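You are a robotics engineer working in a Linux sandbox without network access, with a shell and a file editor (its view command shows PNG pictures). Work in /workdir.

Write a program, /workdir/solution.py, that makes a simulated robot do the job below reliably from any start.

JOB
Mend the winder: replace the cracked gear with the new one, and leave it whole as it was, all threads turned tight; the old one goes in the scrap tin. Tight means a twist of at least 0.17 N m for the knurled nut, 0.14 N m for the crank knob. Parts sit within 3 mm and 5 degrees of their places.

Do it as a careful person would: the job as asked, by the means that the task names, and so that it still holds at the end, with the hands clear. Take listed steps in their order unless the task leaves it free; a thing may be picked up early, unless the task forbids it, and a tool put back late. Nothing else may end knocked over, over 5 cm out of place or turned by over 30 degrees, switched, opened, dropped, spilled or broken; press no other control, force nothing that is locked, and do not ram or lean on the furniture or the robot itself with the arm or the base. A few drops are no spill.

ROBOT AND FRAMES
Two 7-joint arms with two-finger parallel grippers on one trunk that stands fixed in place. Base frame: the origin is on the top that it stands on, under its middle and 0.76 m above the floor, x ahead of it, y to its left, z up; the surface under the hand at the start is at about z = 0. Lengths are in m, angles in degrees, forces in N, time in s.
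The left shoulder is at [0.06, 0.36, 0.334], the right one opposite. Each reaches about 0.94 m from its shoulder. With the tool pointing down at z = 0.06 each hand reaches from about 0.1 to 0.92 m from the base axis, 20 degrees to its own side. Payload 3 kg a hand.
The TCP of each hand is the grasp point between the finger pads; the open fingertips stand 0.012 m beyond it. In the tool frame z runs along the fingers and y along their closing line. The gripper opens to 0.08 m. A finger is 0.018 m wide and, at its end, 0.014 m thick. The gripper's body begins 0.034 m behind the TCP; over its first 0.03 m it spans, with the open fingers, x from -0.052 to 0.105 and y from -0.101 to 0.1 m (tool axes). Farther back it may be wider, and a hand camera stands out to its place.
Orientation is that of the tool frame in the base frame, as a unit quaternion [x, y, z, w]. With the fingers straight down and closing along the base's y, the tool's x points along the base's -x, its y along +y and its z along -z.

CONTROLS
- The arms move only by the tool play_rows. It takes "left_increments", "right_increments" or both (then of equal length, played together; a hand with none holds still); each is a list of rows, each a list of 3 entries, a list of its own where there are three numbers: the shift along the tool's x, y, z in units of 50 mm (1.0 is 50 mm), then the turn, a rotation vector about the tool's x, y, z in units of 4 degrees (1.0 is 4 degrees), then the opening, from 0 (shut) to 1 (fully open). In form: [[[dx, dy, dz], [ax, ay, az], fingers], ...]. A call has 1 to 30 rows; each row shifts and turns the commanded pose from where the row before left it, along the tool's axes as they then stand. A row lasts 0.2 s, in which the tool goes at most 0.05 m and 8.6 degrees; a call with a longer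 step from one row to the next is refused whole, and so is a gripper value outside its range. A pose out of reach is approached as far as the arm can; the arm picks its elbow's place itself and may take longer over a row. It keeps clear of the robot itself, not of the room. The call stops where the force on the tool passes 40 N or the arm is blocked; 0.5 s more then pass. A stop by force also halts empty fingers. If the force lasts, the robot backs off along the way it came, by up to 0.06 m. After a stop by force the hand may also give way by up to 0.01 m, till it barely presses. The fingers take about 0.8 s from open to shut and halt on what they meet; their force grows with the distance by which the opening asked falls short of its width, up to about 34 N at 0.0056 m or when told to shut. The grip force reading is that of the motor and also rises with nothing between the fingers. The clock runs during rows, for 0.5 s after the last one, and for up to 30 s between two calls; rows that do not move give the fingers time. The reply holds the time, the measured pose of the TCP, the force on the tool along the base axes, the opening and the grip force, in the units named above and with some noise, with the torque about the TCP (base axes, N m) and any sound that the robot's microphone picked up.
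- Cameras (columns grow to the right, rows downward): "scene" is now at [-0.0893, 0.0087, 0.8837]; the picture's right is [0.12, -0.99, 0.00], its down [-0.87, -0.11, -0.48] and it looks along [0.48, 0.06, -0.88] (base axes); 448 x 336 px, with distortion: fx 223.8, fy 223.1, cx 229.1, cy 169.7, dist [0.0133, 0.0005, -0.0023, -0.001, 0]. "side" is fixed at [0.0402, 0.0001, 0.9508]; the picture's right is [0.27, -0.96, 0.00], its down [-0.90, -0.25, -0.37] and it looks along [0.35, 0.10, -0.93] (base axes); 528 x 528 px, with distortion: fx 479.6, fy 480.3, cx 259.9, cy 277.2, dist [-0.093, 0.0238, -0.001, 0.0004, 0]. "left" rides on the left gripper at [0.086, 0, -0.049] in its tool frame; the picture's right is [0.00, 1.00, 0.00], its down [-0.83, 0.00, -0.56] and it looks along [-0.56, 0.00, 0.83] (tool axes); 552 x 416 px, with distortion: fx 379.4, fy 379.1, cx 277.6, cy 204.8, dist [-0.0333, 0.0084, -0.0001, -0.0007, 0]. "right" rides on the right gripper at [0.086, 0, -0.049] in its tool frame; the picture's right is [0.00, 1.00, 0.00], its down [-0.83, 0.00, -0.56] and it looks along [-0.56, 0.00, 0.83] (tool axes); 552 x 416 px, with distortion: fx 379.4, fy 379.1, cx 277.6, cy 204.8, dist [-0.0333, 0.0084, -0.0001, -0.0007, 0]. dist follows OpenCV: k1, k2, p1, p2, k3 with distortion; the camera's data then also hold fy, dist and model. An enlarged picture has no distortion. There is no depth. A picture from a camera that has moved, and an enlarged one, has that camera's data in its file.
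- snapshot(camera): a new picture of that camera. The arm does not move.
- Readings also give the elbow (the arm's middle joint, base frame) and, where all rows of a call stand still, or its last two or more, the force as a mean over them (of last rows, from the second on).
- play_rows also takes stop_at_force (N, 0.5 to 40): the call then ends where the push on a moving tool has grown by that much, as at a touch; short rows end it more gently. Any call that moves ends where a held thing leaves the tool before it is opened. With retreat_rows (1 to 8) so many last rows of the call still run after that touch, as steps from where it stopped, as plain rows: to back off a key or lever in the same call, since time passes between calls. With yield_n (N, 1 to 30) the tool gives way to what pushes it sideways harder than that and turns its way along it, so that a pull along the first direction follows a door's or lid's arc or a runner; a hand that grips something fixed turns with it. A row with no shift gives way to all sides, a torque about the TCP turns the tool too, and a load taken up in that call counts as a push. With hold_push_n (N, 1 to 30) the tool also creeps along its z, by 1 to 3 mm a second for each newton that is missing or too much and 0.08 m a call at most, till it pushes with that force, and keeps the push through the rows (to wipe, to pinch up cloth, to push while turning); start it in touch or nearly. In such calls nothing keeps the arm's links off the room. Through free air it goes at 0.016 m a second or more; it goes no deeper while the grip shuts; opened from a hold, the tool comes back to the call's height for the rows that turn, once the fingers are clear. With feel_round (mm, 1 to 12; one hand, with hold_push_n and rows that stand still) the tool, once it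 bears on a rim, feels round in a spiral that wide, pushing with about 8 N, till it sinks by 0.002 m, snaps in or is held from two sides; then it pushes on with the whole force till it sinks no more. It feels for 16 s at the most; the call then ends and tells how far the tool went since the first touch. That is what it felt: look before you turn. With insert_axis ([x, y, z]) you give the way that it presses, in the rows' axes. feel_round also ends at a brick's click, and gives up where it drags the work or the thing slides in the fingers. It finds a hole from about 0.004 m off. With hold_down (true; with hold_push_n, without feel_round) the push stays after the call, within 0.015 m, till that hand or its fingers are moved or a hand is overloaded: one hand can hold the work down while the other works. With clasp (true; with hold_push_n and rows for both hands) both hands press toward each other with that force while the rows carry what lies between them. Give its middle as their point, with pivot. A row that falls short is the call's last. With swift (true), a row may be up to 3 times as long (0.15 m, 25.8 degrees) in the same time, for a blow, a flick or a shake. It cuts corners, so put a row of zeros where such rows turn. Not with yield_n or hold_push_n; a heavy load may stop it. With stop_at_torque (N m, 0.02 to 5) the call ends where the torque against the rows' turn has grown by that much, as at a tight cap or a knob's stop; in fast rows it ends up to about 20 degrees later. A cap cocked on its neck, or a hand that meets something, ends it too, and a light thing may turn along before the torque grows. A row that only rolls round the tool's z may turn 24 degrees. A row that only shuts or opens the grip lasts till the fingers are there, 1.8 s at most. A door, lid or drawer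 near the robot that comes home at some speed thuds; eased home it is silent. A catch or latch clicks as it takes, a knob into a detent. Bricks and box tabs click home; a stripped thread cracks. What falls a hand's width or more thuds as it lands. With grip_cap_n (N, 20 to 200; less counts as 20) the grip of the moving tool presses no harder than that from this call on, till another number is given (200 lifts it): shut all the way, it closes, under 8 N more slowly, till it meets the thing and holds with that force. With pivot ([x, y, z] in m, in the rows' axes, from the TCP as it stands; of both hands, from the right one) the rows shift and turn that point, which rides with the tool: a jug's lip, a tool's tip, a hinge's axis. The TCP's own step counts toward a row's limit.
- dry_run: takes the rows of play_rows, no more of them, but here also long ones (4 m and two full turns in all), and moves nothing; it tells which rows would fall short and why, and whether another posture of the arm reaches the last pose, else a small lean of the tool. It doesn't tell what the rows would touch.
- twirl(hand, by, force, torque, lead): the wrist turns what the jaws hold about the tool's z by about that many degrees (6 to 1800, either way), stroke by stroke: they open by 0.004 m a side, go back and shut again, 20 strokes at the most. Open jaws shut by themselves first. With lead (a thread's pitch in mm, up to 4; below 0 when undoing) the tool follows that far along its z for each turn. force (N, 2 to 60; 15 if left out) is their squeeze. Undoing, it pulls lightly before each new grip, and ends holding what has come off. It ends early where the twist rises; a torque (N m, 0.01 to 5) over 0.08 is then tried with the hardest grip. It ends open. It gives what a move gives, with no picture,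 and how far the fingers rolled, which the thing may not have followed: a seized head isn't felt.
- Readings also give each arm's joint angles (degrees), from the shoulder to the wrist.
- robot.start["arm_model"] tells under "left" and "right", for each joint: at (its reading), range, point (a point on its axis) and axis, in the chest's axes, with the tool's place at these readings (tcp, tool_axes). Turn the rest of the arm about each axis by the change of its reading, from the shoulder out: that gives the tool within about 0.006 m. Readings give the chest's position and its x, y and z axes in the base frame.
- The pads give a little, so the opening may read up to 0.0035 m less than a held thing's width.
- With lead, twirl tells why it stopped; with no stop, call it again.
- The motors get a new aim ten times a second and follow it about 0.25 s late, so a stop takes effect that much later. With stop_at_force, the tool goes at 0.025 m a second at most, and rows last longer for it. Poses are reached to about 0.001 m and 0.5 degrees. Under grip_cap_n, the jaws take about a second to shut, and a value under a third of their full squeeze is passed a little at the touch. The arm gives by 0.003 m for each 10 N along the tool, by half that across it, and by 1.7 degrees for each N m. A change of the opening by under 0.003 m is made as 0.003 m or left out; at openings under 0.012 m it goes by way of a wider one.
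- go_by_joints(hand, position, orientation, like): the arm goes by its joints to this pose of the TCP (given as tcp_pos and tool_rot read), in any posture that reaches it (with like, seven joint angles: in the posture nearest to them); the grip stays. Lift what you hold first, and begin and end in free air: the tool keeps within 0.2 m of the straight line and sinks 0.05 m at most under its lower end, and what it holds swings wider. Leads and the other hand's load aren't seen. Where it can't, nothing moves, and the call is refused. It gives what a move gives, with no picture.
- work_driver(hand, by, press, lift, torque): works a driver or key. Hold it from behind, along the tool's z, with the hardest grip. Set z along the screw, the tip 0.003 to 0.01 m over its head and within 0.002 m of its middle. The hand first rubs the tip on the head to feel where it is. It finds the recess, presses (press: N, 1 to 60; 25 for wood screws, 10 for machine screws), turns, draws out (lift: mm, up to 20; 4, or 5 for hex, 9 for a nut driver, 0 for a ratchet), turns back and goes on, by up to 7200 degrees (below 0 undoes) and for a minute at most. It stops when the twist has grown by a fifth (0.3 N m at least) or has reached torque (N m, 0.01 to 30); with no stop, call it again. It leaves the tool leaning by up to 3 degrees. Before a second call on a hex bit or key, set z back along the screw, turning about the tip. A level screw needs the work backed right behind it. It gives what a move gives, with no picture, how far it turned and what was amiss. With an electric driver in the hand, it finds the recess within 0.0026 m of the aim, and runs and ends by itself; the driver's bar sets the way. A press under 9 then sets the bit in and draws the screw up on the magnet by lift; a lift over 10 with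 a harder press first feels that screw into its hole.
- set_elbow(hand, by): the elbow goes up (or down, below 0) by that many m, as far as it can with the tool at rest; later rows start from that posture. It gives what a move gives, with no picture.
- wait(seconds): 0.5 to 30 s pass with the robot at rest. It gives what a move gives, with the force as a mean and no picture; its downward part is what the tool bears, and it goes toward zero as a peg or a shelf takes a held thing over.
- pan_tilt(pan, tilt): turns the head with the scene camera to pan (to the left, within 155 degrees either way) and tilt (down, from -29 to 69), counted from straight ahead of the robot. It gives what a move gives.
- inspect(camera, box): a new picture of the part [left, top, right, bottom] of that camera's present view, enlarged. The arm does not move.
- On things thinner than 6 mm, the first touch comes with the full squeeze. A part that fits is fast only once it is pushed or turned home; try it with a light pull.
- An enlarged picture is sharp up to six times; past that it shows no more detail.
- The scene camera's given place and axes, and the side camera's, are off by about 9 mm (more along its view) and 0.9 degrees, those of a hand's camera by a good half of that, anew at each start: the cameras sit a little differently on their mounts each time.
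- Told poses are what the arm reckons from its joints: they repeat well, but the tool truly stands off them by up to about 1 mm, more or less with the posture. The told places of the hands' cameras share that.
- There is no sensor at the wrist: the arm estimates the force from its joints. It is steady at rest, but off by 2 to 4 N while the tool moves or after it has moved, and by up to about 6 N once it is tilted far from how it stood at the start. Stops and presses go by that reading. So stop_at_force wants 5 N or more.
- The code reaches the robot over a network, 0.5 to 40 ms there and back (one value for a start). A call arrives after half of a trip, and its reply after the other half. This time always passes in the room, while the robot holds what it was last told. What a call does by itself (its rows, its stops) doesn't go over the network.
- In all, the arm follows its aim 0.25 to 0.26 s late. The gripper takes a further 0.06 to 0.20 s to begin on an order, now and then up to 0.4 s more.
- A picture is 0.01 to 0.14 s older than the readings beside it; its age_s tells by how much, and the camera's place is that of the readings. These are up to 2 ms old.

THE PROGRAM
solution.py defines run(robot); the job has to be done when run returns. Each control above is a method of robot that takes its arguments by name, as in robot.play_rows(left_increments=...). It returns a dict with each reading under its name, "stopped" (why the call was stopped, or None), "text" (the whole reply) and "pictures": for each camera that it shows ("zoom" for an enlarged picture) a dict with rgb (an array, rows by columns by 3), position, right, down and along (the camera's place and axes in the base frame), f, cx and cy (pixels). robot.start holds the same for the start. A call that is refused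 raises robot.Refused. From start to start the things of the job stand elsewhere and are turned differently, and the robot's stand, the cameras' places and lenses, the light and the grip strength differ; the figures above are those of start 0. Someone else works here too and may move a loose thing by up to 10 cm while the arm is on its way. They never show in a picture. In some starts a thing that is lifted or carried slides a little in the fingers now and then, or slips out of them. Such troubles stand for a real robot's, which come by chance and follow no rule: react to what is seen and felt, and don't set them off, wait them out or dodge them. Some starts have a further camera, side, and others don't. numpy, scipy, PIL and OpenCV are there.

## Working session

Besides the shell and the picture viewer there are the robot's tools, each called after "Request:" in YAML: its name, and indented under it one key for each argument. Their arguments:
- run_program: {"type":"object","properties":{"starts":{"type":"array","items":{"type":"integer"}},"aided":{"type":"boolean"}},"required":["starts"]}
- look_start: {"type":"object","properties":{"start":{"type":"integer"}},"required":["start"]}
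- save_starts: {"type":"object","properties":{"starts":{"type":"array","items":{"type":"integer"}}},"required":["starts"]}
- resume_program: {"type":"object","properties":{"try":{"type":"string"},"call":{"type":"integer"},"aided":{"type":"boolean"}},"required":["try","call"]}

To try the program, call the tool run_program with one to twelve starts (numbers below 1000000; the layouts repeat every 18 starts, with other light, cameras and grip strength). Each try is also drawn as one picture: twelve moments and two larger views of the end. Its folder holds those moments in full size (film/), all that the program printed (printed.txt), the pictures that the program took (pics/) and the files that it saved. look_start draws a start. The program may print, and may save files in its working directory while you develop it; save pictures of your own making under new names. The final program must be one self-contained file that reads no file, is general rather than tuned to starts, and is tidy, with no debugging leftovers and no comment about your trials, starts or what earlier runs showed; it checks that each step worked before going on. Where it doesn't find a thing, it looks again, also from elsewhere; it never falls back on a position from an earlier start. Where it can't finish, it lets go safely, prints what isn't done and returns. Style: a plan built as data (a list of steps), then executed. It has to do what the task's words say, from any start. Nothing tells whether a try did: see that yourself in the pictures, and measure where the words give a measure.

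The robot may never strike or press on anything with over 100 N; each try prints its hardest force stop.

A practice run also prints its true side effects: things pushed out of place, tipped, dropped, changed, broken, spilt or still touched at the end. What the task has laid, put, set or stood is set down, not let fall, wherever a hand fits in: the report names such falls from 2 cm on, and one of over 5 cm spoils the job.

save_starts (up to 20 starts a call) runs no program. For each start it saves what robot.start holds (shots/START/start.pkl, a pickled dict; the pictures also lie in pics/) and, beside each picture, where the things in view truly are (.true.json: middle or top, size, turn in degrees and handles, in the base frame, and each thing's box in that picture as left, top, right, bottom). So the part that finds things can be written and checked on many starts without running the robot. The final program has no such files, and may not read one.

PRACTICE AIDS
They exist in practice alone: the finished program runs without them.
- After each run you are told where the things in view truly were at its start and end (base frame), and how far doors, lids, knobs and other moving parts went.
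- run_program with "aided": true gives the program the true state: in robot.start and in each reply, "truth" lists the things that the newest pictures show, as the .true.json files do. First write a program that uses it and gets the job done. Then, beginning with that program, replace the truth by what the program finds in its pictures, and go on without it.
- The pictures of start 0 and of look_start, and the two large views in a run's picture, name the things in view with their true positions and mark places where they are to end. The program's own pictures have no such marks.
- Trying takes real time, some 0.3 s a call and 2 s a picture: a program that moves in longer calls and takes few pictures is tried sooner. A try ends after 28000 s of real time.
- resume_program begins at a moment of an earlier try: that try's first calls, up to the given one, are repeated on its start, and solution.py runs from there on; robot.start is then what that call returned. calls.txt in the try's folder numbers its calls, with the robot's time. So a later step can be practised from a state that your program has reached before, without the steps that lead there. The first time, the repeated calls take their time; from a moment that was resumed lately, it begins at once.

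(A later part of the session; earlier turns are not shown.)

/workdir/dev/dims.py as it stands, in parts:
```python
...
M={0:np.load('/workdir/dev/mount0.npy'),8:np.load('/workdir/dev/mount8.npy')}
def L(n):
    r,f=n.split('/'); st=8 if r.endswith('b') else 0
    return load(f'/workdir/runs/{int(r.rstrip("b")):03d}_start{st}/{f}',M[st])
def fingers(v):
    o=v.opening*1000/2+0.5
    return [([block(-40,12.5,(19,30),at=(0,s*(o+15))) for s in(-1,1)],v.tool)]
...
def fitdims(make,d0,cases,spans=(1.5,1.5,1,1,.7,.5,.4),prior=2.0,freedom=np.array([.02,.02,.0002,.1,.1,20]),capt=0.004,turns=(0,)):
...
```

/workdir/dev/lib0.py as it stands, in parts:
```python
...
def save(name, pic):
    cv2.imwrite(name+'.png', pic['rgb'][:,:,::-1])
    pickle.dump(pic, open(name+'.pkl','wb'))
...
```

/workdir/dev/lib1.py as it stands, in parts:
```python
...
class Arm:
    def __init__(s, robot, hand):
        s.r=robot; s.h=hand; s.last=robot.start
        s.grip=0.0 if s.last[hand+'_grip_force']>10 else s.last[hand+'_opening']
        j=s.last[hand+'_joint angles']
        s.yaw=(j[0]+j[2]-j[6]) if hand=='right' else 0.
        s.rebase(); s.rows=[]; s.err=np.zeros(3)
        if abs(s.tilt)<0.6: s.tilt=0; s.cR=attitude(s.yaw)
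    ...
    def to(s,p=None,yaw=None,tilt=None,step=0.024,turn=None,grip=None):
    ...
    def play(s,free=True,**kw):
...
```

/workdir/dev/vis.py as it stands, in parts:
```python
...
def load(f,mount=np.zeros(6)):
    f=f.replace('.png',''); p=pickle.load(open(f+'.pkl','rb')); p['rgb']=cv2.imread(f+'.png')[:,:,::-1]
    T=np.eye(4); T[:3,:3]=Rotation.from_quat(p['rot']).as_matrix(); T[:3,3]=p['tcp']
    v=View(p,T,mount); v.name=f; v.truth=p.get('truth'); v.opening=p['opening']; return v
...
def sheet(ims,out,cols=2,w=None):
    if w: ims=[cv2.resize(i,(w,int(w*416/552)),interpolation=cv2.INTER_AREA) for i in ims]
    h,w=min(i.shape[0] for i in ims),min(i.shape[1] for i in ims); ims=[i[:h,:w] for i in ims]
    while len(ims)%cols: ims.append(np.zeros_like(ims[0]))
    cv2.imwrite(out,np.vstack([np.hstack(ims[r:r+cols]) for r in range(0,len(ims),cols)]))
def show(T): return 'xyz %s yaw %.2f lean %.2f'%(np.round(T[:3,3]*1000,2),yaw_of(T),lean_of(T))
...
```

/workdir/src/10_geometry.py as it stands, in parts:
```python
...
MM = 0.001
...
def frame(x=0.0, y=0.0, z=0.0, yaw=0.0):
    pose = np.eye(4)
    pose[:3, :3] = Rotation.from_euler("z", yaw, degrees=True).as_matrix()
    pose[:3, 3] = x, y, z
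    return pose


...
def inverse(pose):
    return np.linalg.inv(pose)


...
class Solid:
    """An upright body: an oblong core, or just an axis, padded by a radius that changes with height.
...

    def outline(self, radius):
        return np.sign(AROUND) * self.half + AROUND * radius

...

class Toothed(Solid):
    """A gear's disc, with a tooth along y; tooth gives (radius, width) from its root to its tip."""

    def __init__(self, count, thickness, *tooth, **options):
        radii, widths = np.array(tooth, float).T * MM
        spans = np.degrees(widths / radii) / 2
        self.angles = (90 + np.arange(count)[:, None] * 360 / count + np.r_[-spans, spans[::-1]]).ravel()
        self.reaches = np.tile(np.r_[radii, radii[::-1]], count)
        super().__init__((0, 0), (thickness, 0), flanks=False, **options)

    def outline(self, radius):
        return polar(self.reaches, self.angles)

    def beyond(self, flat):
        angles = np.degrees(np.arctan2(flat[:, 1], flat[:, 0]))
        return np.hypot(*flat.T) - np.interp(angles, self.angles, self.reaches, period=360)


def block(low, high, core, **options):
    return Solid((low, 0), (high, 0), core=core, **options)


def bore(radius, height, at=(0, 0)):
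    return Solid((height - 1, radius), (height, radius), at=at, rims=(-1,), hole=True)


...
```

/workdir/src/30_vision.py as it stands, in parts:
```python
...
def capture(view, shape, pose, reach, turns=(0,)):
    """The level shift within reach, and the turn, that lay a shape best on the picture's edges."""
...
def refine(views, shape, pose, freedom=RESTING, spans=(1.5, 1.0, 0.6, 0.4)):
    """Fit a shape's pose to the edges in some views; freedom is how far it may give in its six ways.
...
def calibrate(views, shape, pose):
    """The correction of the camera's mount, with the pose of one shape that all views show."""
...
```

View /workdir/v/a.png

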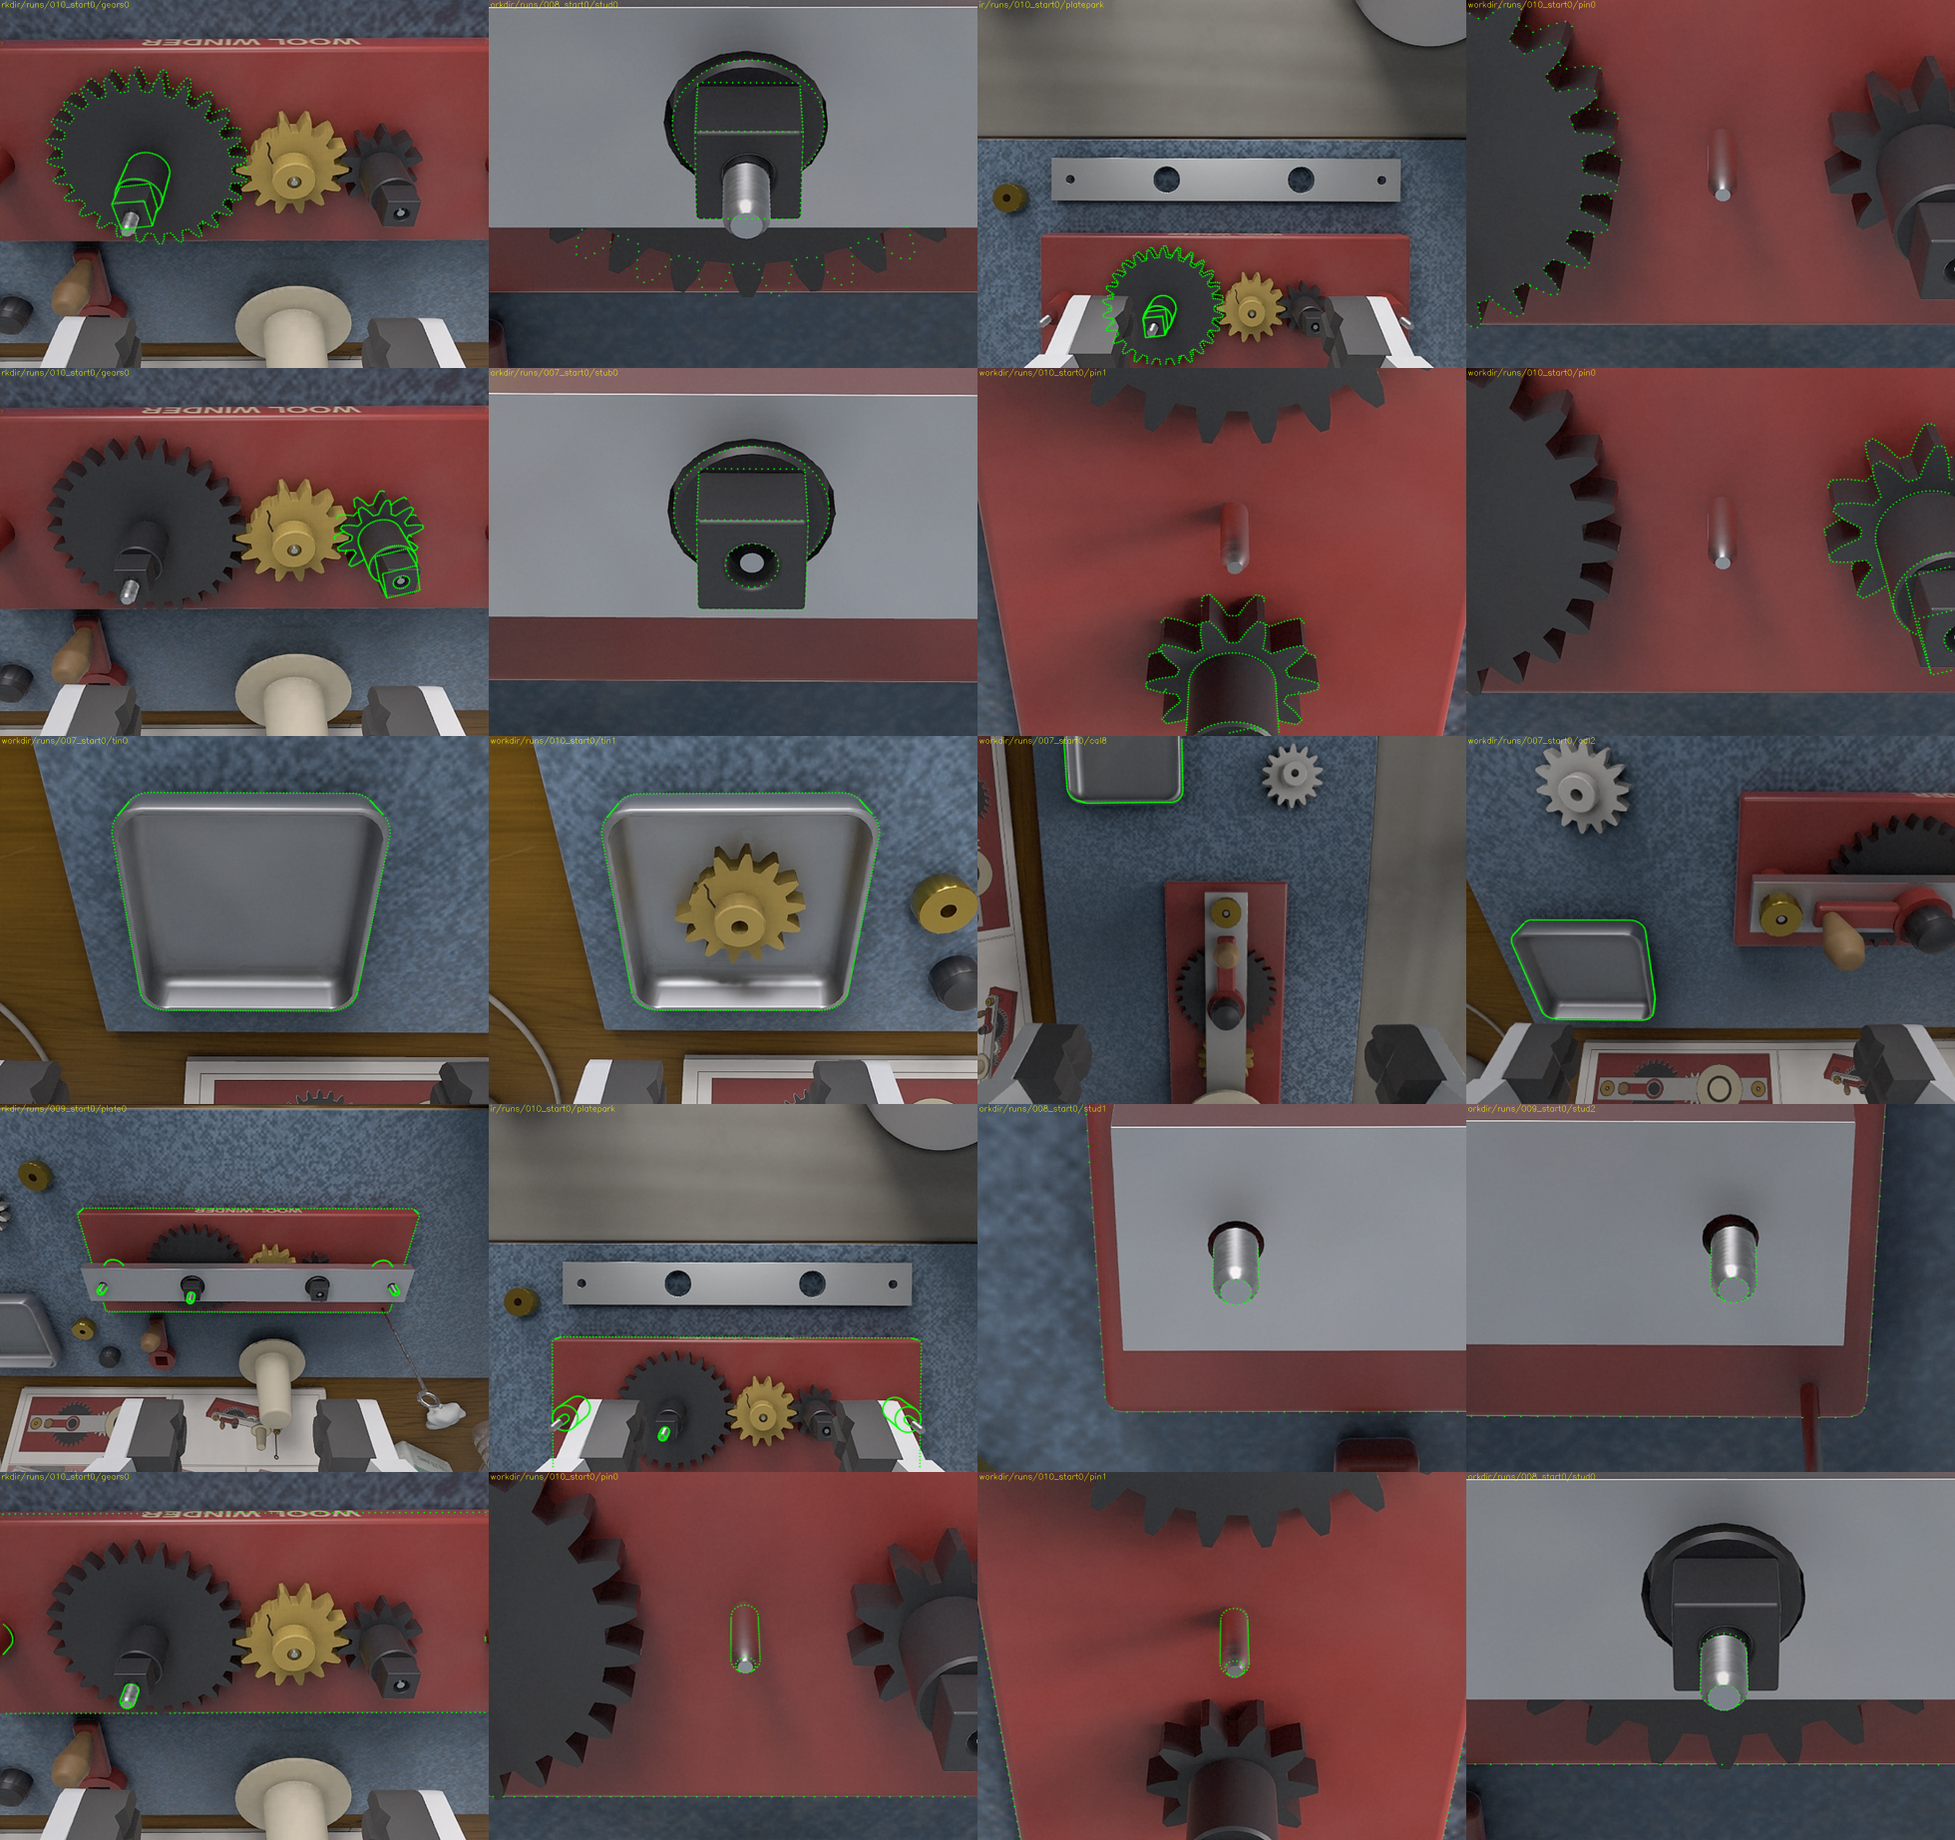

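```bash
cd /workdir; python3 - <<'E'
s=open('src/10_geometry.py').read()
a=s.index('class Toothed'); b=s.index('    def outline(self, radius):\n        return polar')
s=s[:a]+'''class Toothed(Solid):
    """A gear's disc, with a tooth at the given angle."""

    def __init__(self, count, angle):
        radii = (1.75 * count + np.array([-3.9, 0.2, 3.2])) * MM
        spans = np.degrees(np.array([6.1, 4.4, 1.9]) * MM / radii) / 2
        self.angles = (angle + np.arange(count)[:, None] * 360 / count + np.r_[-spans, spans[::-1]]).ravel()
        self.reaches = np.tile(np.r_[radii, radii[::-1]], count)
        super().__init__((0, 0), (10, 0), rims=(0, 1), flanks=False)

'''+s[b:]
open('src/10_geometry.py','w').write(s)
E
cat > src/20_shapes.py <<'E'


# ---------------------------------------------------------------- shapes of the things

STUD_V, CRANK_V, IDLER_V, CONE_V = 132, -50, 21, 64


def stud(v, low, high, tip=2.0):
    return Solid((low, 3), (high - 1.6, 3), (high, tip), at=(0, v), rims=(-1,))


def shafted(teeth):
    return [Toothed(teeth, 0), Solid((10, 10.5), (31.5, 10.5), (32, 10), rims=(-1,)),
            Solid((32, 0.3), (44.8, 0.3), core=(13.4, 13.4), rims=(-1,))]


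BASE = [Solid((0, 0.1), (0.4, 1.5), (1.5, 2.6), (3, 3), (13, 3), (14.5, 2.6), (15.6, 1.5), (16, 0.1), core=(109, 304)),
        Solid((16, 10), (38, 10), at=(0, -STUD_V), rims=(-1,)), Solid((16, 10), (38, 10), at=(0, STUD_V), rims=(-1,)),
        stud(-STUD_V, 38, 58.3), stud(STUD_V, 38, 58.3), stud(CRANK_V, 61, 71.1), stud(IDLER_V, 16, 36, 1.5)]
YARN_ROD = [Solid((16, 2), (122, 2), at=(50, 145)), Solid((122, 2), (142, 2), core=(0, 16), at=(50, 145))]
PLATE = [block(0, 10, (36, 296), rims=(0, 1)), bore(11.3, 10, (0, CRANK_V)), bore(11.3, 10, (0, CONE_V)),
         bore(3.75, 10, (0, -STUD_V)), bore(3.75, 10, (0, STUD_V))]
NUT = [Solid((0, 12.1), (1.2, 12.5), (10.7, 12.5), (11.9, 11.85), rims=(-1,)), bore(3.35, 11.9)]
KNOB = [Solid((0, 12.1), (1.2, 12.4), (10.7, 12.4), (11.9, 11.85), (15.8, 10.5), rims=(-2, -1))]
CRANK = [Solid((0, 16), (12.7, 16), rims=(-1,)), block(11.7, 12.7, (15, 15), rims=(-1,), hole=True),
         Solid((1.9, 0.5), (3.9, 2.5), (9, 2.5), (11, 0.5), core=(10.6, 45), at=(0, -37)),
         Solid((11, 4.9), (30.4, 9.3), (36.3, 10.4), (46.5, 7.5), (48, 5.8), at=(0, -53.3))]
CONE = [Solid((0, 14), (15, 14), flanks=False), Solid((15, 40), (18, 40), rims=(-1,)),
        Solid((18, 20.8), (93, 17.2), (95.5, 14.7))]
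GEAR = [Toothed(14, 90), Solid((10, 10.2), (19.7, 10.2), (20.5, 9.6), rims=(-1,)), bore(3.4, 20.5)]
LARGE_GEAR = shafted(26)
SMALL_GEAR = [*shafted(10), bore(3.4, 44.8)]
TIN = [Solid((0, 8), (3, 11), (20, 11.5), (22, 10.5), core=(77, 77))]
E
cat > dev/t5.py <<'E'
exec(open('/workdir/dev/dims.py').read())
import copy
def shifted(shape,dv,dz):
    out=[]
    for s in shape:
        s=copy.copy(s); s.at=s.at+[0,dv*MM]; s.heights=s.heights+dz*MM; s.rings=[(p+[0,dv*MM,dz*MM],w) for p,w in s.rings]; out.append(s)
    return out
shape=shifted(PLATE[:1],0,38)+shifted(NUT,-132,48)+shifted(NUT,132,48)
for st in (0,8):
  for sel in (list(range(10))+['nutR0','crank0'],range(10),[2,3,5,7,9],[0,2,5,7,'nutR0']):
    vs=[load(f'runs/007_start{st}/'+(f'cal{i}' if type(i)==int else i)) for i in sel]
    c=[t['centre'] for t in vs[0].truth if t['name']=='bridge plate'][0]
    W_=frame(c[0],c[1],0.008)
    for v in vs: v.clutter=[(CONE,W_@frame(0,.0643,.049)),(CRANK,W_@frame(0,-.05,.048)),(KNOB,W_@frame(0,-.05,.062))]+fingers(v)
    t=time.time(); m,P,s=calibrate(vs,shape,W_); print(st,len(vs),np.round(m*[1e3,1e3,1e3,1,1,1],2),show(P),round(s,2))
    if len(vs)==12:
        np.save(f'dev/mount{st}.npy',m); M[st]=m
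        for v in vs: Q,s=refine([v],shape,P); print('  ',v.name[-5:],np.round(v.tool[:3,3],3),show(inverse(P)@Q),round(s,2))
for n,sh,p in [('7/new0',GEAR,w(-60,-250,0)),('10/new1',GEAR,w(-60,-250,0)),('10/old0',GEAR,w(0,21,16)),('10/old1',GEAR,w(0,21,16)),('10/pin0',LARGE_GEAR,w(0,-50,16)),('10/pin1',LARGE_GEAR,w(0,-50,16)),('10/pin0',SMALL_GEAR,w(0,64,16)),('10/pin1',SMALL_GEAR,w(0,64,16))]:
    v=L(n); Q,s=refine([v],sh,capture(v,sh,p,.003)); print(n,show(Q),round(s,2))
PL=[block(0,10,(36,296))]
def cl(n,plate=True):
    v=L(n); v.clutter=[(PL,w(0,0,38))] if plate else []
    v.clutter+=fingers(v); return v
ims=[]
def tin(a,c,h,c0): return [Solid((0,c0-3),(3,c0),(h-2,c),(h,c-1),core=(a-2*c,a-2*c))]
ims+=fitdims(tin,dict(a=100,c=11.5,h=22,c0=11),[(cl('7/tin0',0),w(90,-275,0)),(cl('10/tin1',0),w(90,-279,0)),(cl('7/cal8',0),w(90,-275,0)),(cl('7/cal2',0),w(90,-275,0))],spans=(1.5,1.5,1,1,.7,.5),capt=0.002,freedom=np.array([.001,.001,.0002,.1,.1,2]))
def base(a,b,c,sh,st,ph,ih,it):
    return [Solid((0, c-2.9), (0.4, c-1.5), (1.5, c-.4), (3, c), (13, c), (14.5, c-.4), (15.6, c-1.5), (16, c-2.9),core=(a-2*c,b-2*c)),BASE[1],BASE[2],stud(132,38,sh,st),stud(-132,38,sh,st),stud(-50,61,ph,st),stud(21,16,ih,it)]
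G=[(LARGE_GEAR,w(0,-50,16)),(SMALL_GEAR,w(0,64,16))]
def cg(n,p,idl=True):
    v=cl(n,p); v.clutter+=G+([(GEAR,w(0,21,16))] if idl else []); return (v,frame(.3548,.1791,.0083),np.array([.0003,.0003,.0002,.05,.05,.1]))
ims+=fitdims(base,dict(a=115,b=310,c=3.1,sh=59,st=2,ph=72,ih=37,it=1.5),[cg('9/plate0',1),cg('10/platepark',0),cg('8/stud1',1),cg('9/stud2',1),cg('10/gears0',0),cg('10/pin0',0,0),cg('10/pin1',0,0),cg('8/stud0',1)],capt=0.0003,spans=(1.5,1.5,1,1,.7,.5))
sheet(ims,'v/a.png',4,490)
E
time python3 dev/t5.py
```

```text
0 12 [-4.17 -1.57  2.88  0.12 -0.58 -0.07] xyz [354.59 179.12   8.39] yaw 0.03 lean 0.08 0.9
   /cal0 [0.355 0.06  0.28 ] xyz [ 0.03 -0.1   0.18] yaw -0.01 lean 0.01 0.92
   /cal1 [0.315 0.15  0.28 ] xyz [-0.21  0.09  0.08] yaw -0.04 lean 0.01 0.89
   /cal2 [0.325 0.01  0.179] xyz [-0.21 -0.17 -0.22] yaw 0.13 lean 0.02 0.92
   /cal3 [0.375 0.06  0.261] xyz [-0.   -0.01  0.36] yaw 0.02 lean 0.01 0.84
   /cal4 [0.355 0.06  0.28 ] xyz [0.23 0.03 0.06] yaw -0.00 lean 0.02 0.81
   /cal5 [0.355 0.06  0.28 ] xyz [-0.06  0.18  0.05] yaw -0.02 lean 0.00 0.91
   /cal6 [0.355 0.06  0.28 ] xyz [ 0.02  0.2  -0.15] yaw 0.00 lean 0.01 0.78
   /cal7 [0.355 0.06  0.28 ] xyz [ 0.16 -0.11  0.21] yaw -0.06 lean 0.01 0.91
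   /cal8 [0.355 0.06  0.26 ] xyz [-0.18 -0.04 -0.06] yaw -0.02 lean 0.02 0.92
   /cal9 [ 0.355 -0.02   0.2  ] xyz [ 0.15 -0.11  0.03] yaw -0.01 lean 0.01 0.94
   nutR0 [0.325 0.048 0.179] xyz [-0.1   0.17 -0.21] yaw 0.15 lean 0.03 1.0
   rank0 [0.326 0.105 0.195] xyz [ 0.17 -0.16 -0.34] yaw 0.04 lean 0.05 0.99
0 10 [-4.55 -0.95  2.63  0.23 -0.49 -0.03] xyz [354.67 179.05   8.35] yaw 0.00 lean 0.15 0.9
0 5 [-5.39 -0.86  1.61  0.31 -0.28 -0.11] xyz [354.61 179.04   8.82] yaw 0.07 lean 0.17 0.91
0 5 [-3.01 -1.09  2.61  0.13 -0.78  0.26] xyz [355.35 178.95   8.21] yaw -0.33 lean 0.16 0.91
8 12 [-5.17  0.12  0.76 -0.08  0.68 -0.42] xyz [304.51 129.52   8.64] yaw 0.17 lean 0.02 0.83
   /cal0 [0.305 0.01  0.28 ] xyz [-0.05  0.    0.42] yaw -0.05 lean 0.01 0.85
   /cal1 [0.265 0.1   0.28 ] xyz [ 0.02  0.16 -0.36] yaw -0.08 lean 0.02 0.81
   /cal2 [ 0.275 -0.04   0.18 ] xyz [-0.41 -0.67  0.1 ] yaw -0.01 lean 0.01 0.85
   /cal3 [0.325 0.01  0.26 ] xyz [-0.09  0.14  0.56] yaw -0.04 lean 0.02 0.83
   /cal4 [0.305 0.011 0.28 ] xyz [ 0.3  -0.35 -0.08] yaw 0.00 lean 0.01 0.68
   /cal5 [0.305 0.01  0.28 ] xyz [-0.05  0.01  0.25] yaw -0.02 lean 0.00 0.89
   /cal6 [0.305 0.01  0.28 ] xyz [-0.15 -0.03  0.06] yaw 0.06 lean 0.02 0.73
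   /cal7 [0.305 0.01  0.28 ] xyz [ 0.11 -0.03  0.25] yaw -0.04 lean 0.01 0.86
   /cal8 [0.305 0.011 0.26 ] xyz [-0.04  0.12  0.24] yaw -0.07 lean 0.02 0.87
   /cal9 [ 0.305 -0.071  0.2  ] xyz [ 0.22 -0.56  0.2 ] yaw 0.02 lean 0.01 0.9
   nutR0 [ 0.276 -0.001  0.18 ] xyz [ 0.02  0.13 -0.2 ] yaw 0.12 lean 0.03 0.99
   rank0 [0.276 0.055 0.195] xyz [ 0.12 -0.1  -0.06] yaw -0.04 lean 0.03 0.97
8 10 [-6.27  1.7   0.14  0.22  0.93 -0.31] xyz [304.53 129.36   8.4 ] yaw 0.10 lean 0.15 0.84
8 5 [-7.1   2.38 -0.8   0.34  1.1  -0.21] xyz [304.81 129.47   9.61] yaw 0.03 lean 0.03 0.86
8 5 [-4.29  2.62  1.89  0.15  0.48  0.58] xyz [306.52 129.55   8.04] yaw -0.81 lean 0.05 0.86
7/new0 xyz [294.78 -70.81   8.5 ] yaw 0.02 lean 0.02 0.97
10/new1 xyz [294.75 -70.95   8.38] yaw 0.00 lean 0.02 0.98
10/old0 xyz [354.3  200.04  24.4 ] yaw 0.02 lean 0.02 0.9
10/old1 xyz [354.35 199.86  24.48] yaw 0.01 lean 0.01 0.88
10/pin0 xyz [354.88 128.87  24.12] yaw 0.19 lean 0.02 0.97
10/pin1 xyz [354.49 129.37  24.13] yaw 0.03 lean 0.00 1.0
10/pin0 xyz [354.86 243.04  24.22] yaw 0.06 lean 0.05 0.86
10/pin1 xyz [354.81 243.28  24.21] yaw -0.16 lean 0.03 0.9
{'a': 101.58, 'c': 12.41, 'h': 20.25, 'c0': 11.64}
    r/runs/007_start0/tin0 xyz [445.81 -95.76   8.56] yaw -0.04 lean 0.02 sup 0.93
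    r/runs/010_start0/tin1 xyz [446.24 -99.74   8.48] yaw 0.31 lean 0.04 sup 0.93
    r/runs/007_start0/cal8 xyz [444.78 -99.16   8.3 ] yaw 0.43 lean 0.01 sup 0.78
    r/runs/007_start0/cal2 xyz [445.22 -96.7    8.05] yaw -0.02 lean 0.12 sup 0.86
{'a': 115.09, 'b': 309.83, 'c': 2.99, 'sh': 59.0, 'st': 2.0, 'ph': 71.93, 'ih': 36.86, 'it': 1.48}
    runs/009_start0/plate0 xyz [354.34 179.28   8.26] yaw 0.04 lean 0.03 sup 0.76
    s/010_start0/platepark xyz [354.3  179.06   8.18] yaw -0.05 lean 0.01 sup 0.60
    /runs/008_start0/stud1 xyz [354.64 178.62   8.31] yaw 0.00 lean 0.01 sup 1.00
    /runs/009_start0/stud2 xyz [354.94 179.26   8.35] yaw 0.03 lean 0.02 sup 0.99
    runs/010_start0/gears0 xyz [354.79 179.03   8.27] yaw 0.02 lean 0.04 sup 0.87
    r/runs/010_start0/pin0 xyz [354.86 179.04   8.34] yaw -0.00 lean 0.01 sup 0.92
    r/runs/010_start0/pin1 xyz [354.69 179.35   8.23] yaw -0.03 lean 0.01 sup 0.92
    /runs/008_start0/stud0 xyz [354.56 178.98   8.3 ] yaw -0.00 lean 0.01 sup 0.98
real	0m29.815s
user	0m38.163s
sys	0m0.480s
```

View /workdir/v/a.png

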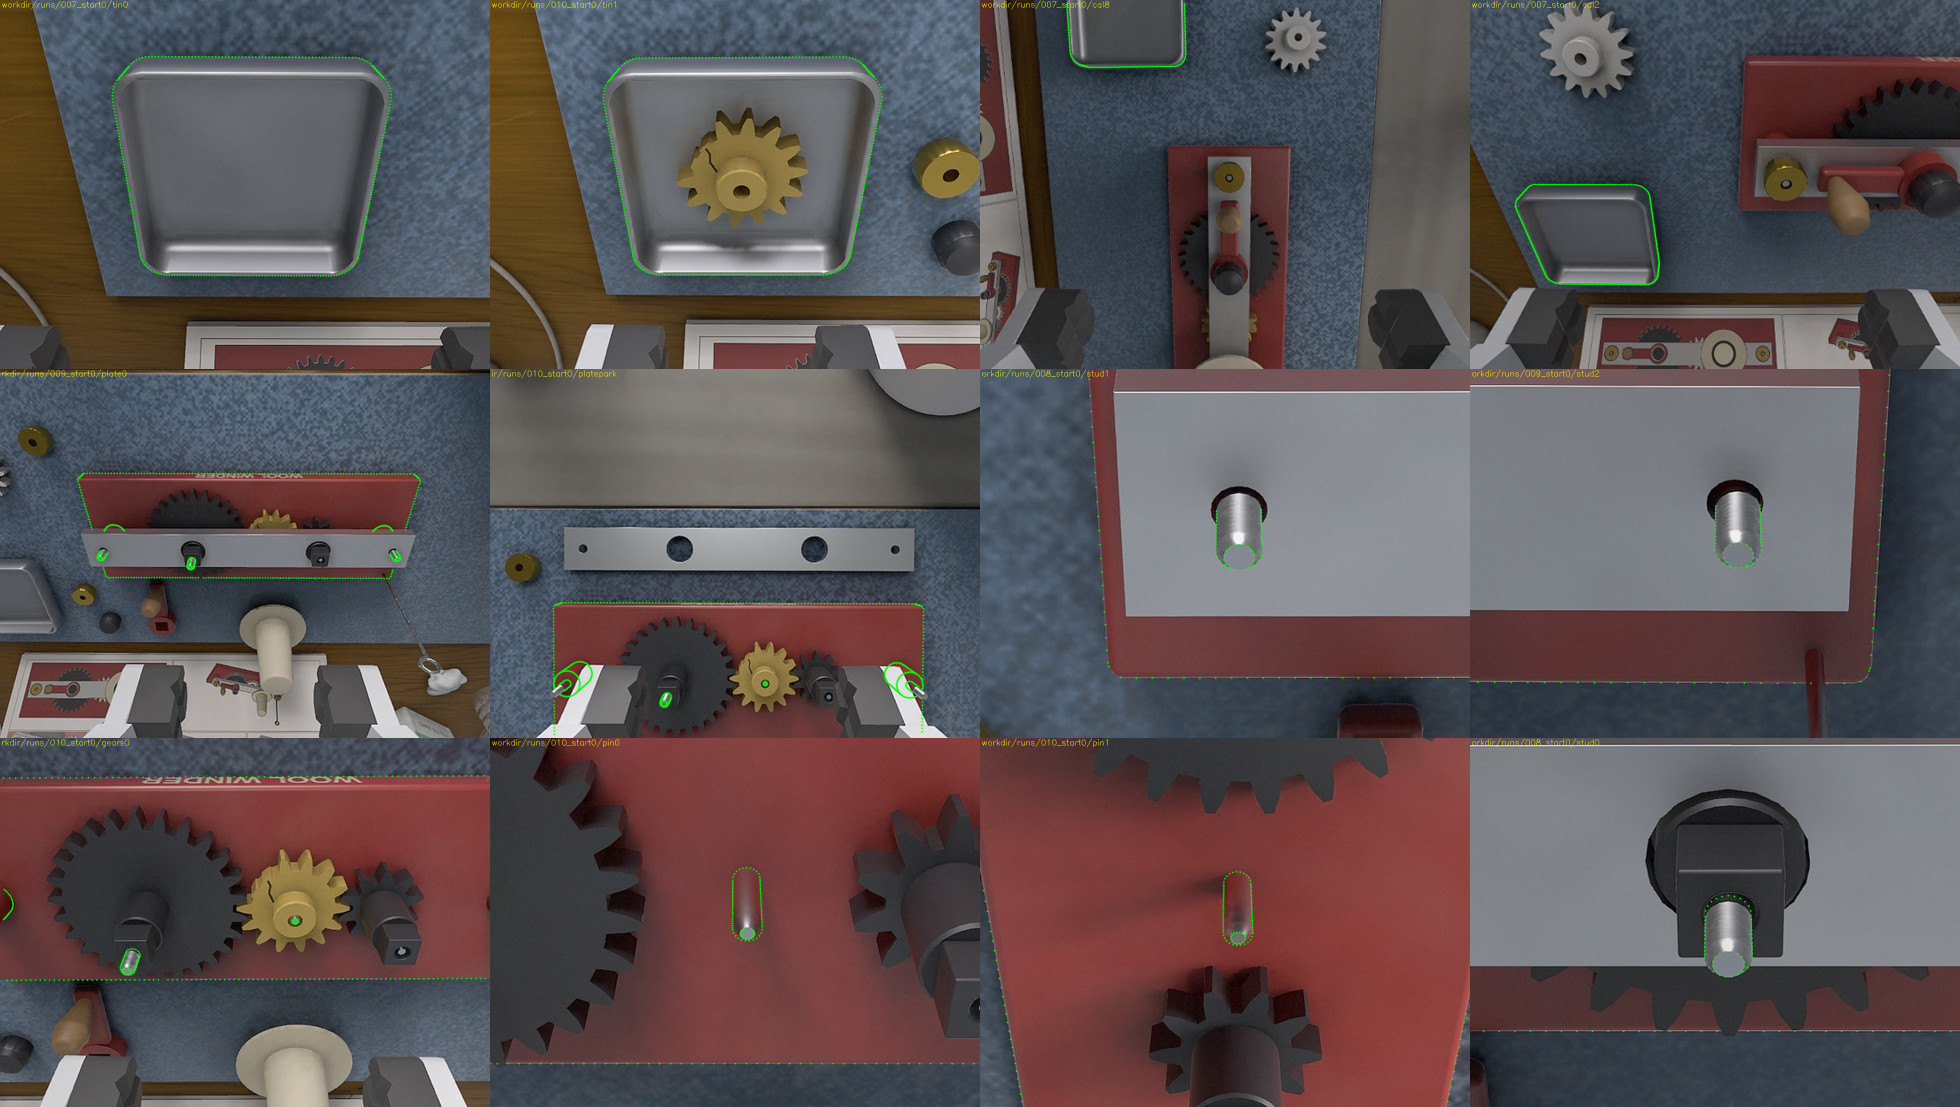

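```bash
cd /workdir
python3 - <<'E'
import json,glob,numpy as np
for s in range(18):
    d={}
    for f in glob.glob(f'shots/{s}/pics/*.true.json'):
        for t in json.load(open(f))['things']: d.setdefault(t['name'],t)
    g=np.array(d['new gear']['centre']); p=np.array(d['bridge plate']['centre']); l=d.get('winder leaflet',{})
    print(s,p[:2],'gear',g,d['new gear']['yaw'],'dist %.3f'%np.hypot(g[0]-.06,g[1]+.36),'tin',np.round(np.array(d['scrap tin'].get('top',d['scrap tin'].get('centre')))-p,3)[:2],'leaf',np.round(np.array(l.get('centre',p))-p,3)[:2],l.get('yaw'),'mat',np.round(np.array(d.get('work board',{}).get('centre',p))-p,3)[:2])
E
grep -rh -i -A3 "dry" runs/00[2-6]_start0/printed.txt | cut -c1-300 | head -20; grep -n dry_run dev/e*.py | head
```

```text
0 [0.355 0.18 ] gear [ 0.295 -0.07   0.018] -90.0 dist 0.373 tin [ 0.09  -0.275] leaf [ 0.304 -0.102] -90.0 mat [0. 0.]
1 [0.305 0.18 ] gear [ 0.245 -0.07   0.018] -90.0 dist 0.344 tin [ 0.09  -0.275] leaf [0. 0.] None mat [0. 0.]
2 [0.355 0.13 ] gear [ 0.295 -0.12   0.018] -90.0 dist 0.336 tin [ 0.09  -0.275] leaf [0. 0.] None mat [0. 0.]
3 [0.355 0.08 ] gear [ 0.295 -0.17   0.018] -90.0 dist 0.302 tin [ 0.09  -0.275] leaf [ 0.301 -0.024] -89.0 mat [0. 0.]
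4 [0.305 0.18 ] gear [ 0.245 -0.07   0.018] -90.0 dist 0.344 tin [ 0.09  -0.275] leaf [0. 0.] None mat [0. 0.]
5 [0.355 0.13 ] gear [ 0.295 -0.12   0.018] -90.0 dist 0.336 tin [ 0.09  -0.275] leaf [0. 0.] None mat [0. 0.]
6 [0.355 0.18 ] gear [ 0.295 -0.07   0.018] -90.0 dist 0.373 tin [ 0.09  -0.275] leaf [0. 0.] None mat [0. 0.]
7 [0.305 0.13 ] gear [ 0.168 -0.124  0.018] 7.0 dist 0.260 tin [ 0.09  -0.275] leaf [0. 0.] None mat [0. 0.]
8 [0.305 0.13 ] gear [ 0.245 -0.12   0.018] -90.0 dist 0.303 tin [ 0.09  -0.275] leaf [ 0.309 -0.049] -91.0 mat [0. 0.]
9 [0.355 0.18 ] gear [ 0.295 -0.07   0.018] -90.0 dist 0.373 tin [ 0.09  -0.275] leaf [ 0.299 -0.049] -90.0 mat [0. 0.]
10 [0.355 0.18 ] gear [ 0.295 -0.07   0.018] -90.0 dist 0.373 tin [ 0.09  -0.275] leaf [0. 0.] None mat [0. 0.]
11 [0.305 0.13 ] gear [ 0.245 -0.12   0.018] -90.0 dist 0.303 tin [ 0.09  -0.275] leaf [0. 0.] None mat [0. 0.]
12 [0.355 0.08 ] gear [ 0.295 -0.17   0.018] -90.0 dist 0.302 tin [ 0.09  -0.275] leaf [ 0.297 -0.052] -89.0 mat [0. 0.]
13 [0.355 0.08 ] gear [ 0.295 -0.17   0.018] -90.0 dist 0.302 tin [ 0.09  -0.275] leaf [0. 0.] None mat [0. 0.]
14 [0.355 0.08 ] gear [ 0.217 -0.156  0.018] 2.0 dist 0.257 tin [ 0.09  -0.275] leaf [0. 0.] None mat [0. 0.]
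15 [0.355 0.08 ] gear [ 0.295 -0.17   0.018] -90.0 dist 0.302 tin [ 0.09  -0.275] leaf [0. 0.] None mat [0. 0.]
16 [0.355 0.18 ] gear [ 0.295 -0.07   0.018] -90.0 dist 0.373 tin [ 0.09  -0.275] leaf [0. 0.] None mat [0. 0.]
17 [0.355 0.03 ] gear [ 0.295 -0.22   0.018] -90.0 dist 0.274 tin [ 0.09  -0.275] leaf [0. 0.] None mat [0. 0.]
```

```bash
cd /workdir; cat > dev/e12.py <<'E'

def run(robot):
    L=Arm(robot,'left'); A=Arm(robot,'right')
    L.to([0.33,0.60,0.40],step=0.04).play(); L.show()
    A.to([0.33,-0.05,0.25],90,step=0.04).play(); A.show()
    def dry(p,yaw,tilt):
        st=(A.cp,A.cR,A.yaw,A.tilt)
        A.to([p[0],p[1],0.13],yaw,tilt,step=0.1,turn=40).to(p,step=0.05); rows,A.rows=A.rows,[]; A.cp,A.cR,A.yaw,A.tilt=st
        return robot.dry_run(right_increments=rows)
    for p in ([.3,0,.03],[.14,-.25,.03]):
        r=dry(p,90,0); print({k:v for k,v in r.items()})
    seen=set()
    for yaw,tilt in ((0,0),(90,0),(180,0),(50,-15),(50,15)):
        print('yaw',yaw,tilt)
        for x in (.13,.16,.19,.22):
            out=[]
            for y in (-.28,-.22,-.16,-.1,0,.1,.2):
                t=dry([x,y,.03],yaw,tilt)['text']; k=''.join(c for c in t[:140] if not c.isdigit())
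                if k not in seen: seen.add(k); print('      ',x,y,t[:400].replace('\n',' | '))
                out.append('X' if 'short' in t.replace('none falls short','') else '.')
            print('  ',x,' '.join(out))
E
cat dev/lib1.py dev/e12.py > solution.py
```

```text
(no output)
```

Request:
run_program:
  starts: [7]
  aided: true

```text
start 7: the program crashed; ended at 0 s after 1 calls; force stops 0; side effects: none; picture: runs/013_start7/film.png
truly, at the start (base frame, m): large gear middle [0.305, 0.08, 0.047], turned -90.0 degrees; new gear middle [0.168, -0.124, 0.018], turned 7.0 degrees; bridge plate middle [0.305, 0.13, 0.051], turned -90.0 degrees; crank middle [0.305, 0.055, 0.081], turned -90.0 degrees; winding cone middle [0.305, 0.194, 0.105], turned -90.0 degrees; knurled nut middle [0.305, 0.262, 0.062], turned -90.0 degrees; knurled nut middle [0.305, -0.002, 0.062], turned -90.0 degrees; crank knob middle [0.305, 0.08, 0.08], turned -90.0 degrees; cracked gear middle [0.305, 0.151, 0.034], turned -90.0 degrees; scrap tin top [0.395, -0.145, 0.012], turned -90.0 degrees; bottle cap middle [0.609, 0.505, 0.185], turned -78.0 degrees; string loop middle [0.798, -0.067, 0.439]; adapter plug middle [0.777, -0.225, 0.279], turned -90.0 degrees; butterfly ornament middle [0.795, 0.353, 0.295], turned -90.0 degrees; adapter cord middle [0.779, -0.221, 0.23]; clip jaw middle [0.788, 0.063, 0.346], turned to 1.9 degrees (shut -18.0, open 28.0)
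truly, at the end (base frame, m): large gear middle [0.305, 0.08, 0.047], turned -90.0 degrees; new gear middle [0.168, -0.124, 0.018], turned 7.0 degrees; bridge plate middle [0.305, 0.13, 0.051], turned -90.0 degrees; crank middle [0.305, 0.055, 0.081], turned -90.0 degrees; winding cone middle [0.305, 0.194, 0.105], turned -90.0 degrees; knurled nut middle [0.305, 0.262, 0.062], turned -90.0 degrees; knurled nut middle [0.305, -0.002, 0.062], turned -90.0 degrees; crank knob middle [0.305, 0.08, 0.08], turned -90.0 degrees; cracked gear middle [0.305, 0.151, 0.034], turned -90.0 degrees; scrap tin top [0.395, -0.145, 0.012], turned -90.0 degrees; bottle cap middle [0.609, 0.505, 0.185], turned -78.0 degrees; string loop middle [0.798, -0.067, 0.439]; adapter plug middle [0.777, -0.225, 0.279], turned -90.0 degrees; butterfly ornament middle [0.795, 0.353, 0.295], turned -90.0 degrees; adapter cord middle [0.779, -0.221, 0.23]; clip jaw middle [0.788, 0.063, 0.346], turned to 1.9 degrees (shut -18.0, open 28.0)
truly, parts that move: clip jaw turns from -18 (shut) to 28 (open) degrees: 1.9 at the start, 1.9 to 1.9 on the way, 1.9 at the end
Traceback (most recent call last):
  File "solution.py", line 88, in run
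    L.to([0.33,0.60,0.40],step=0.04).play(); L.show()
    ~~~~~~~~~~~~~~~~~~~~~~~~~~~~~~~~~~~~~^^
  File "solution.py", line 52, in play
    s.last=s.r.play_rows(**{s.h+'_increments':rows[i:i+30]}, **kw)
           ~~~~~~~~~~~~~^^^^^^^^^^^^^^^^^^^^^^^^^^^^^^^^^^^^^^^^^^
Refused: 1.00125 is not a number from 0 to 1
```

```bash
cd /workdir; cut -c1-520 runs/013_start7/printed.txt | head -70
```

```text
Traceback (most recent call last):
  File "solution.py", line 88, in run
    L.to([0.33,0.60,0.40],step=0.04).play(); L.show()
    ~~~~~~~~~~~~~~~~~~~~~~~~~~~~~~~~~~~~~^^
  File "solution.py", line 52, in play
    s.last=s.r.play_rows(**{s.h+'_increments':rows[i:i+30]}, **kw)
           ~~~~~~~~~~~~~^^^^^^^^^^^^^^^^^^^^^^^^^^^^^^^^^^^^^^^^^^
Refused: 1.00125 is not a number from 0 to 1
```

```bash
cd /workdir; sed -i "s/else s.last\[hand+'_opening'\]/else min(0.08,s.last[hand+'_opening'])/" dev/lib1.py; cat dev/lib1.py dev/e12.py > solution.py
```

```text
(no output)
```

Request:
run_program:
  starts: [7]
  aided: true

```text
start 7: the program ran to its end; ended at 6 s after 144 calls; force stops 0; side effects: none; picture: runs/014_start7/film.png
truly, at the start (base frame, m): large gear middle [0.305, 0.08, 0.047], turned -90.0 degrees; new gear middle [0.168, -0.124, 0.018], turned 7.0 degrees; bridge plate middle [0.305, 0.13, 0.051], turned -90.0 degrees; crank middle [0.305, 0.055, 0.081], turned -90.0 degrees; winding cone middle [0.305, 0.194, 0.105], turned -90.0 degrees; knurled nut middle [0.305, 0.262, 0.062], turned -90.0 degrees; knurled nut middle [0.305, -0.002, 0.062], turned -90.0 degrees; crank knob middle [0.305, 0.08, 0.08], turned -90.0 degrees; cracked gear middle [0.305, 0.151, 0.034], turned -90.0 degrees; scrap tin top [0.395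, -0.145, 0.012], turned -90.0 degrees; bottle cap middle [0.609, 0.505, 0.185], turned -78.0 degrees; string loop middle [0.798, -0.067, 0.439]; adapter plug middle [0.777, -0.225, 0.279], turned -90.0 degrees; butterfly ornament middle [0.795, 0.353, 0.295], turned -90.0 degrees; adapter cord middle [0.779, -0.221, 0.23]; clip jaw middle [0.788, 0.063, 0.346], turned to 1.9 degrees (shut -18.0, open 28.0)
truly, at the end (base frame, m): large gear middle [0.305, 0.08, 0.047], turned -90.0 degrees; small gear middle [0.305, 0.194, 0.047], turned -90.0 degrees; new gear middle [0.168, -0.124, 0.018], turned 7.0 degrees; bridge plate middle [0.305, 0.13, 0.051], turned -90.0 degrees; crank middle [0.305, 0.055, 0.081], turned -90.0 degrees; winding cone middle [0.305, 0.194, 0.105], turned -90.0 degrees; knurled nut middle [0.305, 0.262, 0.062], turned -90.0 degrees; knurled nut middle [0.305, -0.002, 0.062], turned -90.0 degrees; crank knob middle [0.305, 0.08, 0.08], turned -90.0 degrees; cracked gear middle [0.305, 0.151, 0.034], turned -90.0 degrees; scrap tin top [0.395, -0.145, 0.012], turned -90.0 degrees; scrap tin middle [0.395, -0.145, 0.019], turned -90.0 degrees; winder base middle [0.305, 0.13, 0.068], turned -90.0 degrees; work board middle [0.325, 0.13, 0.004], turned -90.0 degrees; wrist strap middle [0.226, -0.28, 0.002]; charging cable plug middle [0.275, -0.298, 0.003], turned -54.0 degrees
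truly, parts that move: clip jaw turns from -18 (shut) to 28 (open) degrees: 1.9 at the start, 1.9 to 1.9 on the way, 1.9 at the end; adapter switch slides from 0 (shut) to 2 (open) mm: -0 at the start, -0 to -0 on the way, -0 at the end
 short: row 4, 5, 6 (row 4: the arm would meet the other arm; short by 0.02 m and 0.0 degrees; another posture of the arm reaches the last pose)
   0.13 X X X . X . X
       0.16 -0.16 right hand would fall short: row 3, 4, 5 (row 3: joint 4 at its end (1 is at the shoulder); short by 0.045 m and 0.0 degrees; another posture of the arm reaches the last pose)
   0.16 X X X . . . .
       0.19 -0.16 right hand would fall short: row 3, 4, 5 (row 3: joint 4 at its end (1 is at the shoulder); short by 0.03 m and 0.0 degrees; another posture of the arm reaches the last pose)
   0.19 X X X . . . .
   0.22 X X X . . . .
yaw 180 0
       0.13 -0.1 right hand would fall short: row 5 (row 5: the arm would meet the robot's body; short by 0.009 m and 0.0 degrees; another posture of the arm reaches the last pose)
   0.13 X X X X . . X
   0.16 X X X . . . X
   0.19 X X X . . . .
       0.22 -0.28 right hand would fall short: row 2, 3, 4, 5 (row 2: joint 4 at its end (1 is at the shoulder); short by 0.006 m and 2.0 degrees; another posture of the arm reaches the last pose)
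   0.22 X X X . . . .
yaw 50 -15
       0.13 -0.28 right hand would fall short: row 2, 3, 4, 5, 6 (row 2: joint 4 at its end (1 is at the shoulder); short by 0.017 m and 2.0 degrees; no clear posture reaches the last pose from here)
   0.13 X X X X . . X
       0.16 -0.1 right hand would fall short: row 3, 4 (row 3: joint 4 at its end (1 is at the shoulder); short by 0.042 m and 8.0 degrees; another posture of the arm reaches the last pose)
   0.16 X X X X . . X
   0.19 X X X X . . .
   0.22 X X X . . . .
yaw 50 15
       0.13 -0.22 right hand would fall short: row 3, 4, 5 (row 3: joint 2, 4 at its end (1 is at the shoulder); short by 0.061 m and 9.0 degrees; no clear posture reaches the last pose from here; it does with the tool turned by [-29.0, -2.0, 5.0] degrees about the base axes)
       0.13 0.2 right hand would fall short: row 4, 5, 6 (row 4: the arm would meet the other arm; short by 0.024 m and 3.0 degrees; no clear posture reaches the last pose from here; it does with the tool turned by [29.0, 2.0, -5.0] degrees about the base axes)
   0.13 X X . . . . X
   0.16 X X . . . . X
       0.19 -0.28 right hand would fall short: row 3, 4, 5 (row 3: joint 2, 4 at its end (1 is at the shoulder); short by 0.072 m and 10.0 degrees; no clear posture reaches the last pose from here; it does with the tool turned by [-23.0, 19.0, 0.0] degrees about the base axes)
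   0.19 X X . . . . X
   0.22 X . . . . . .
```

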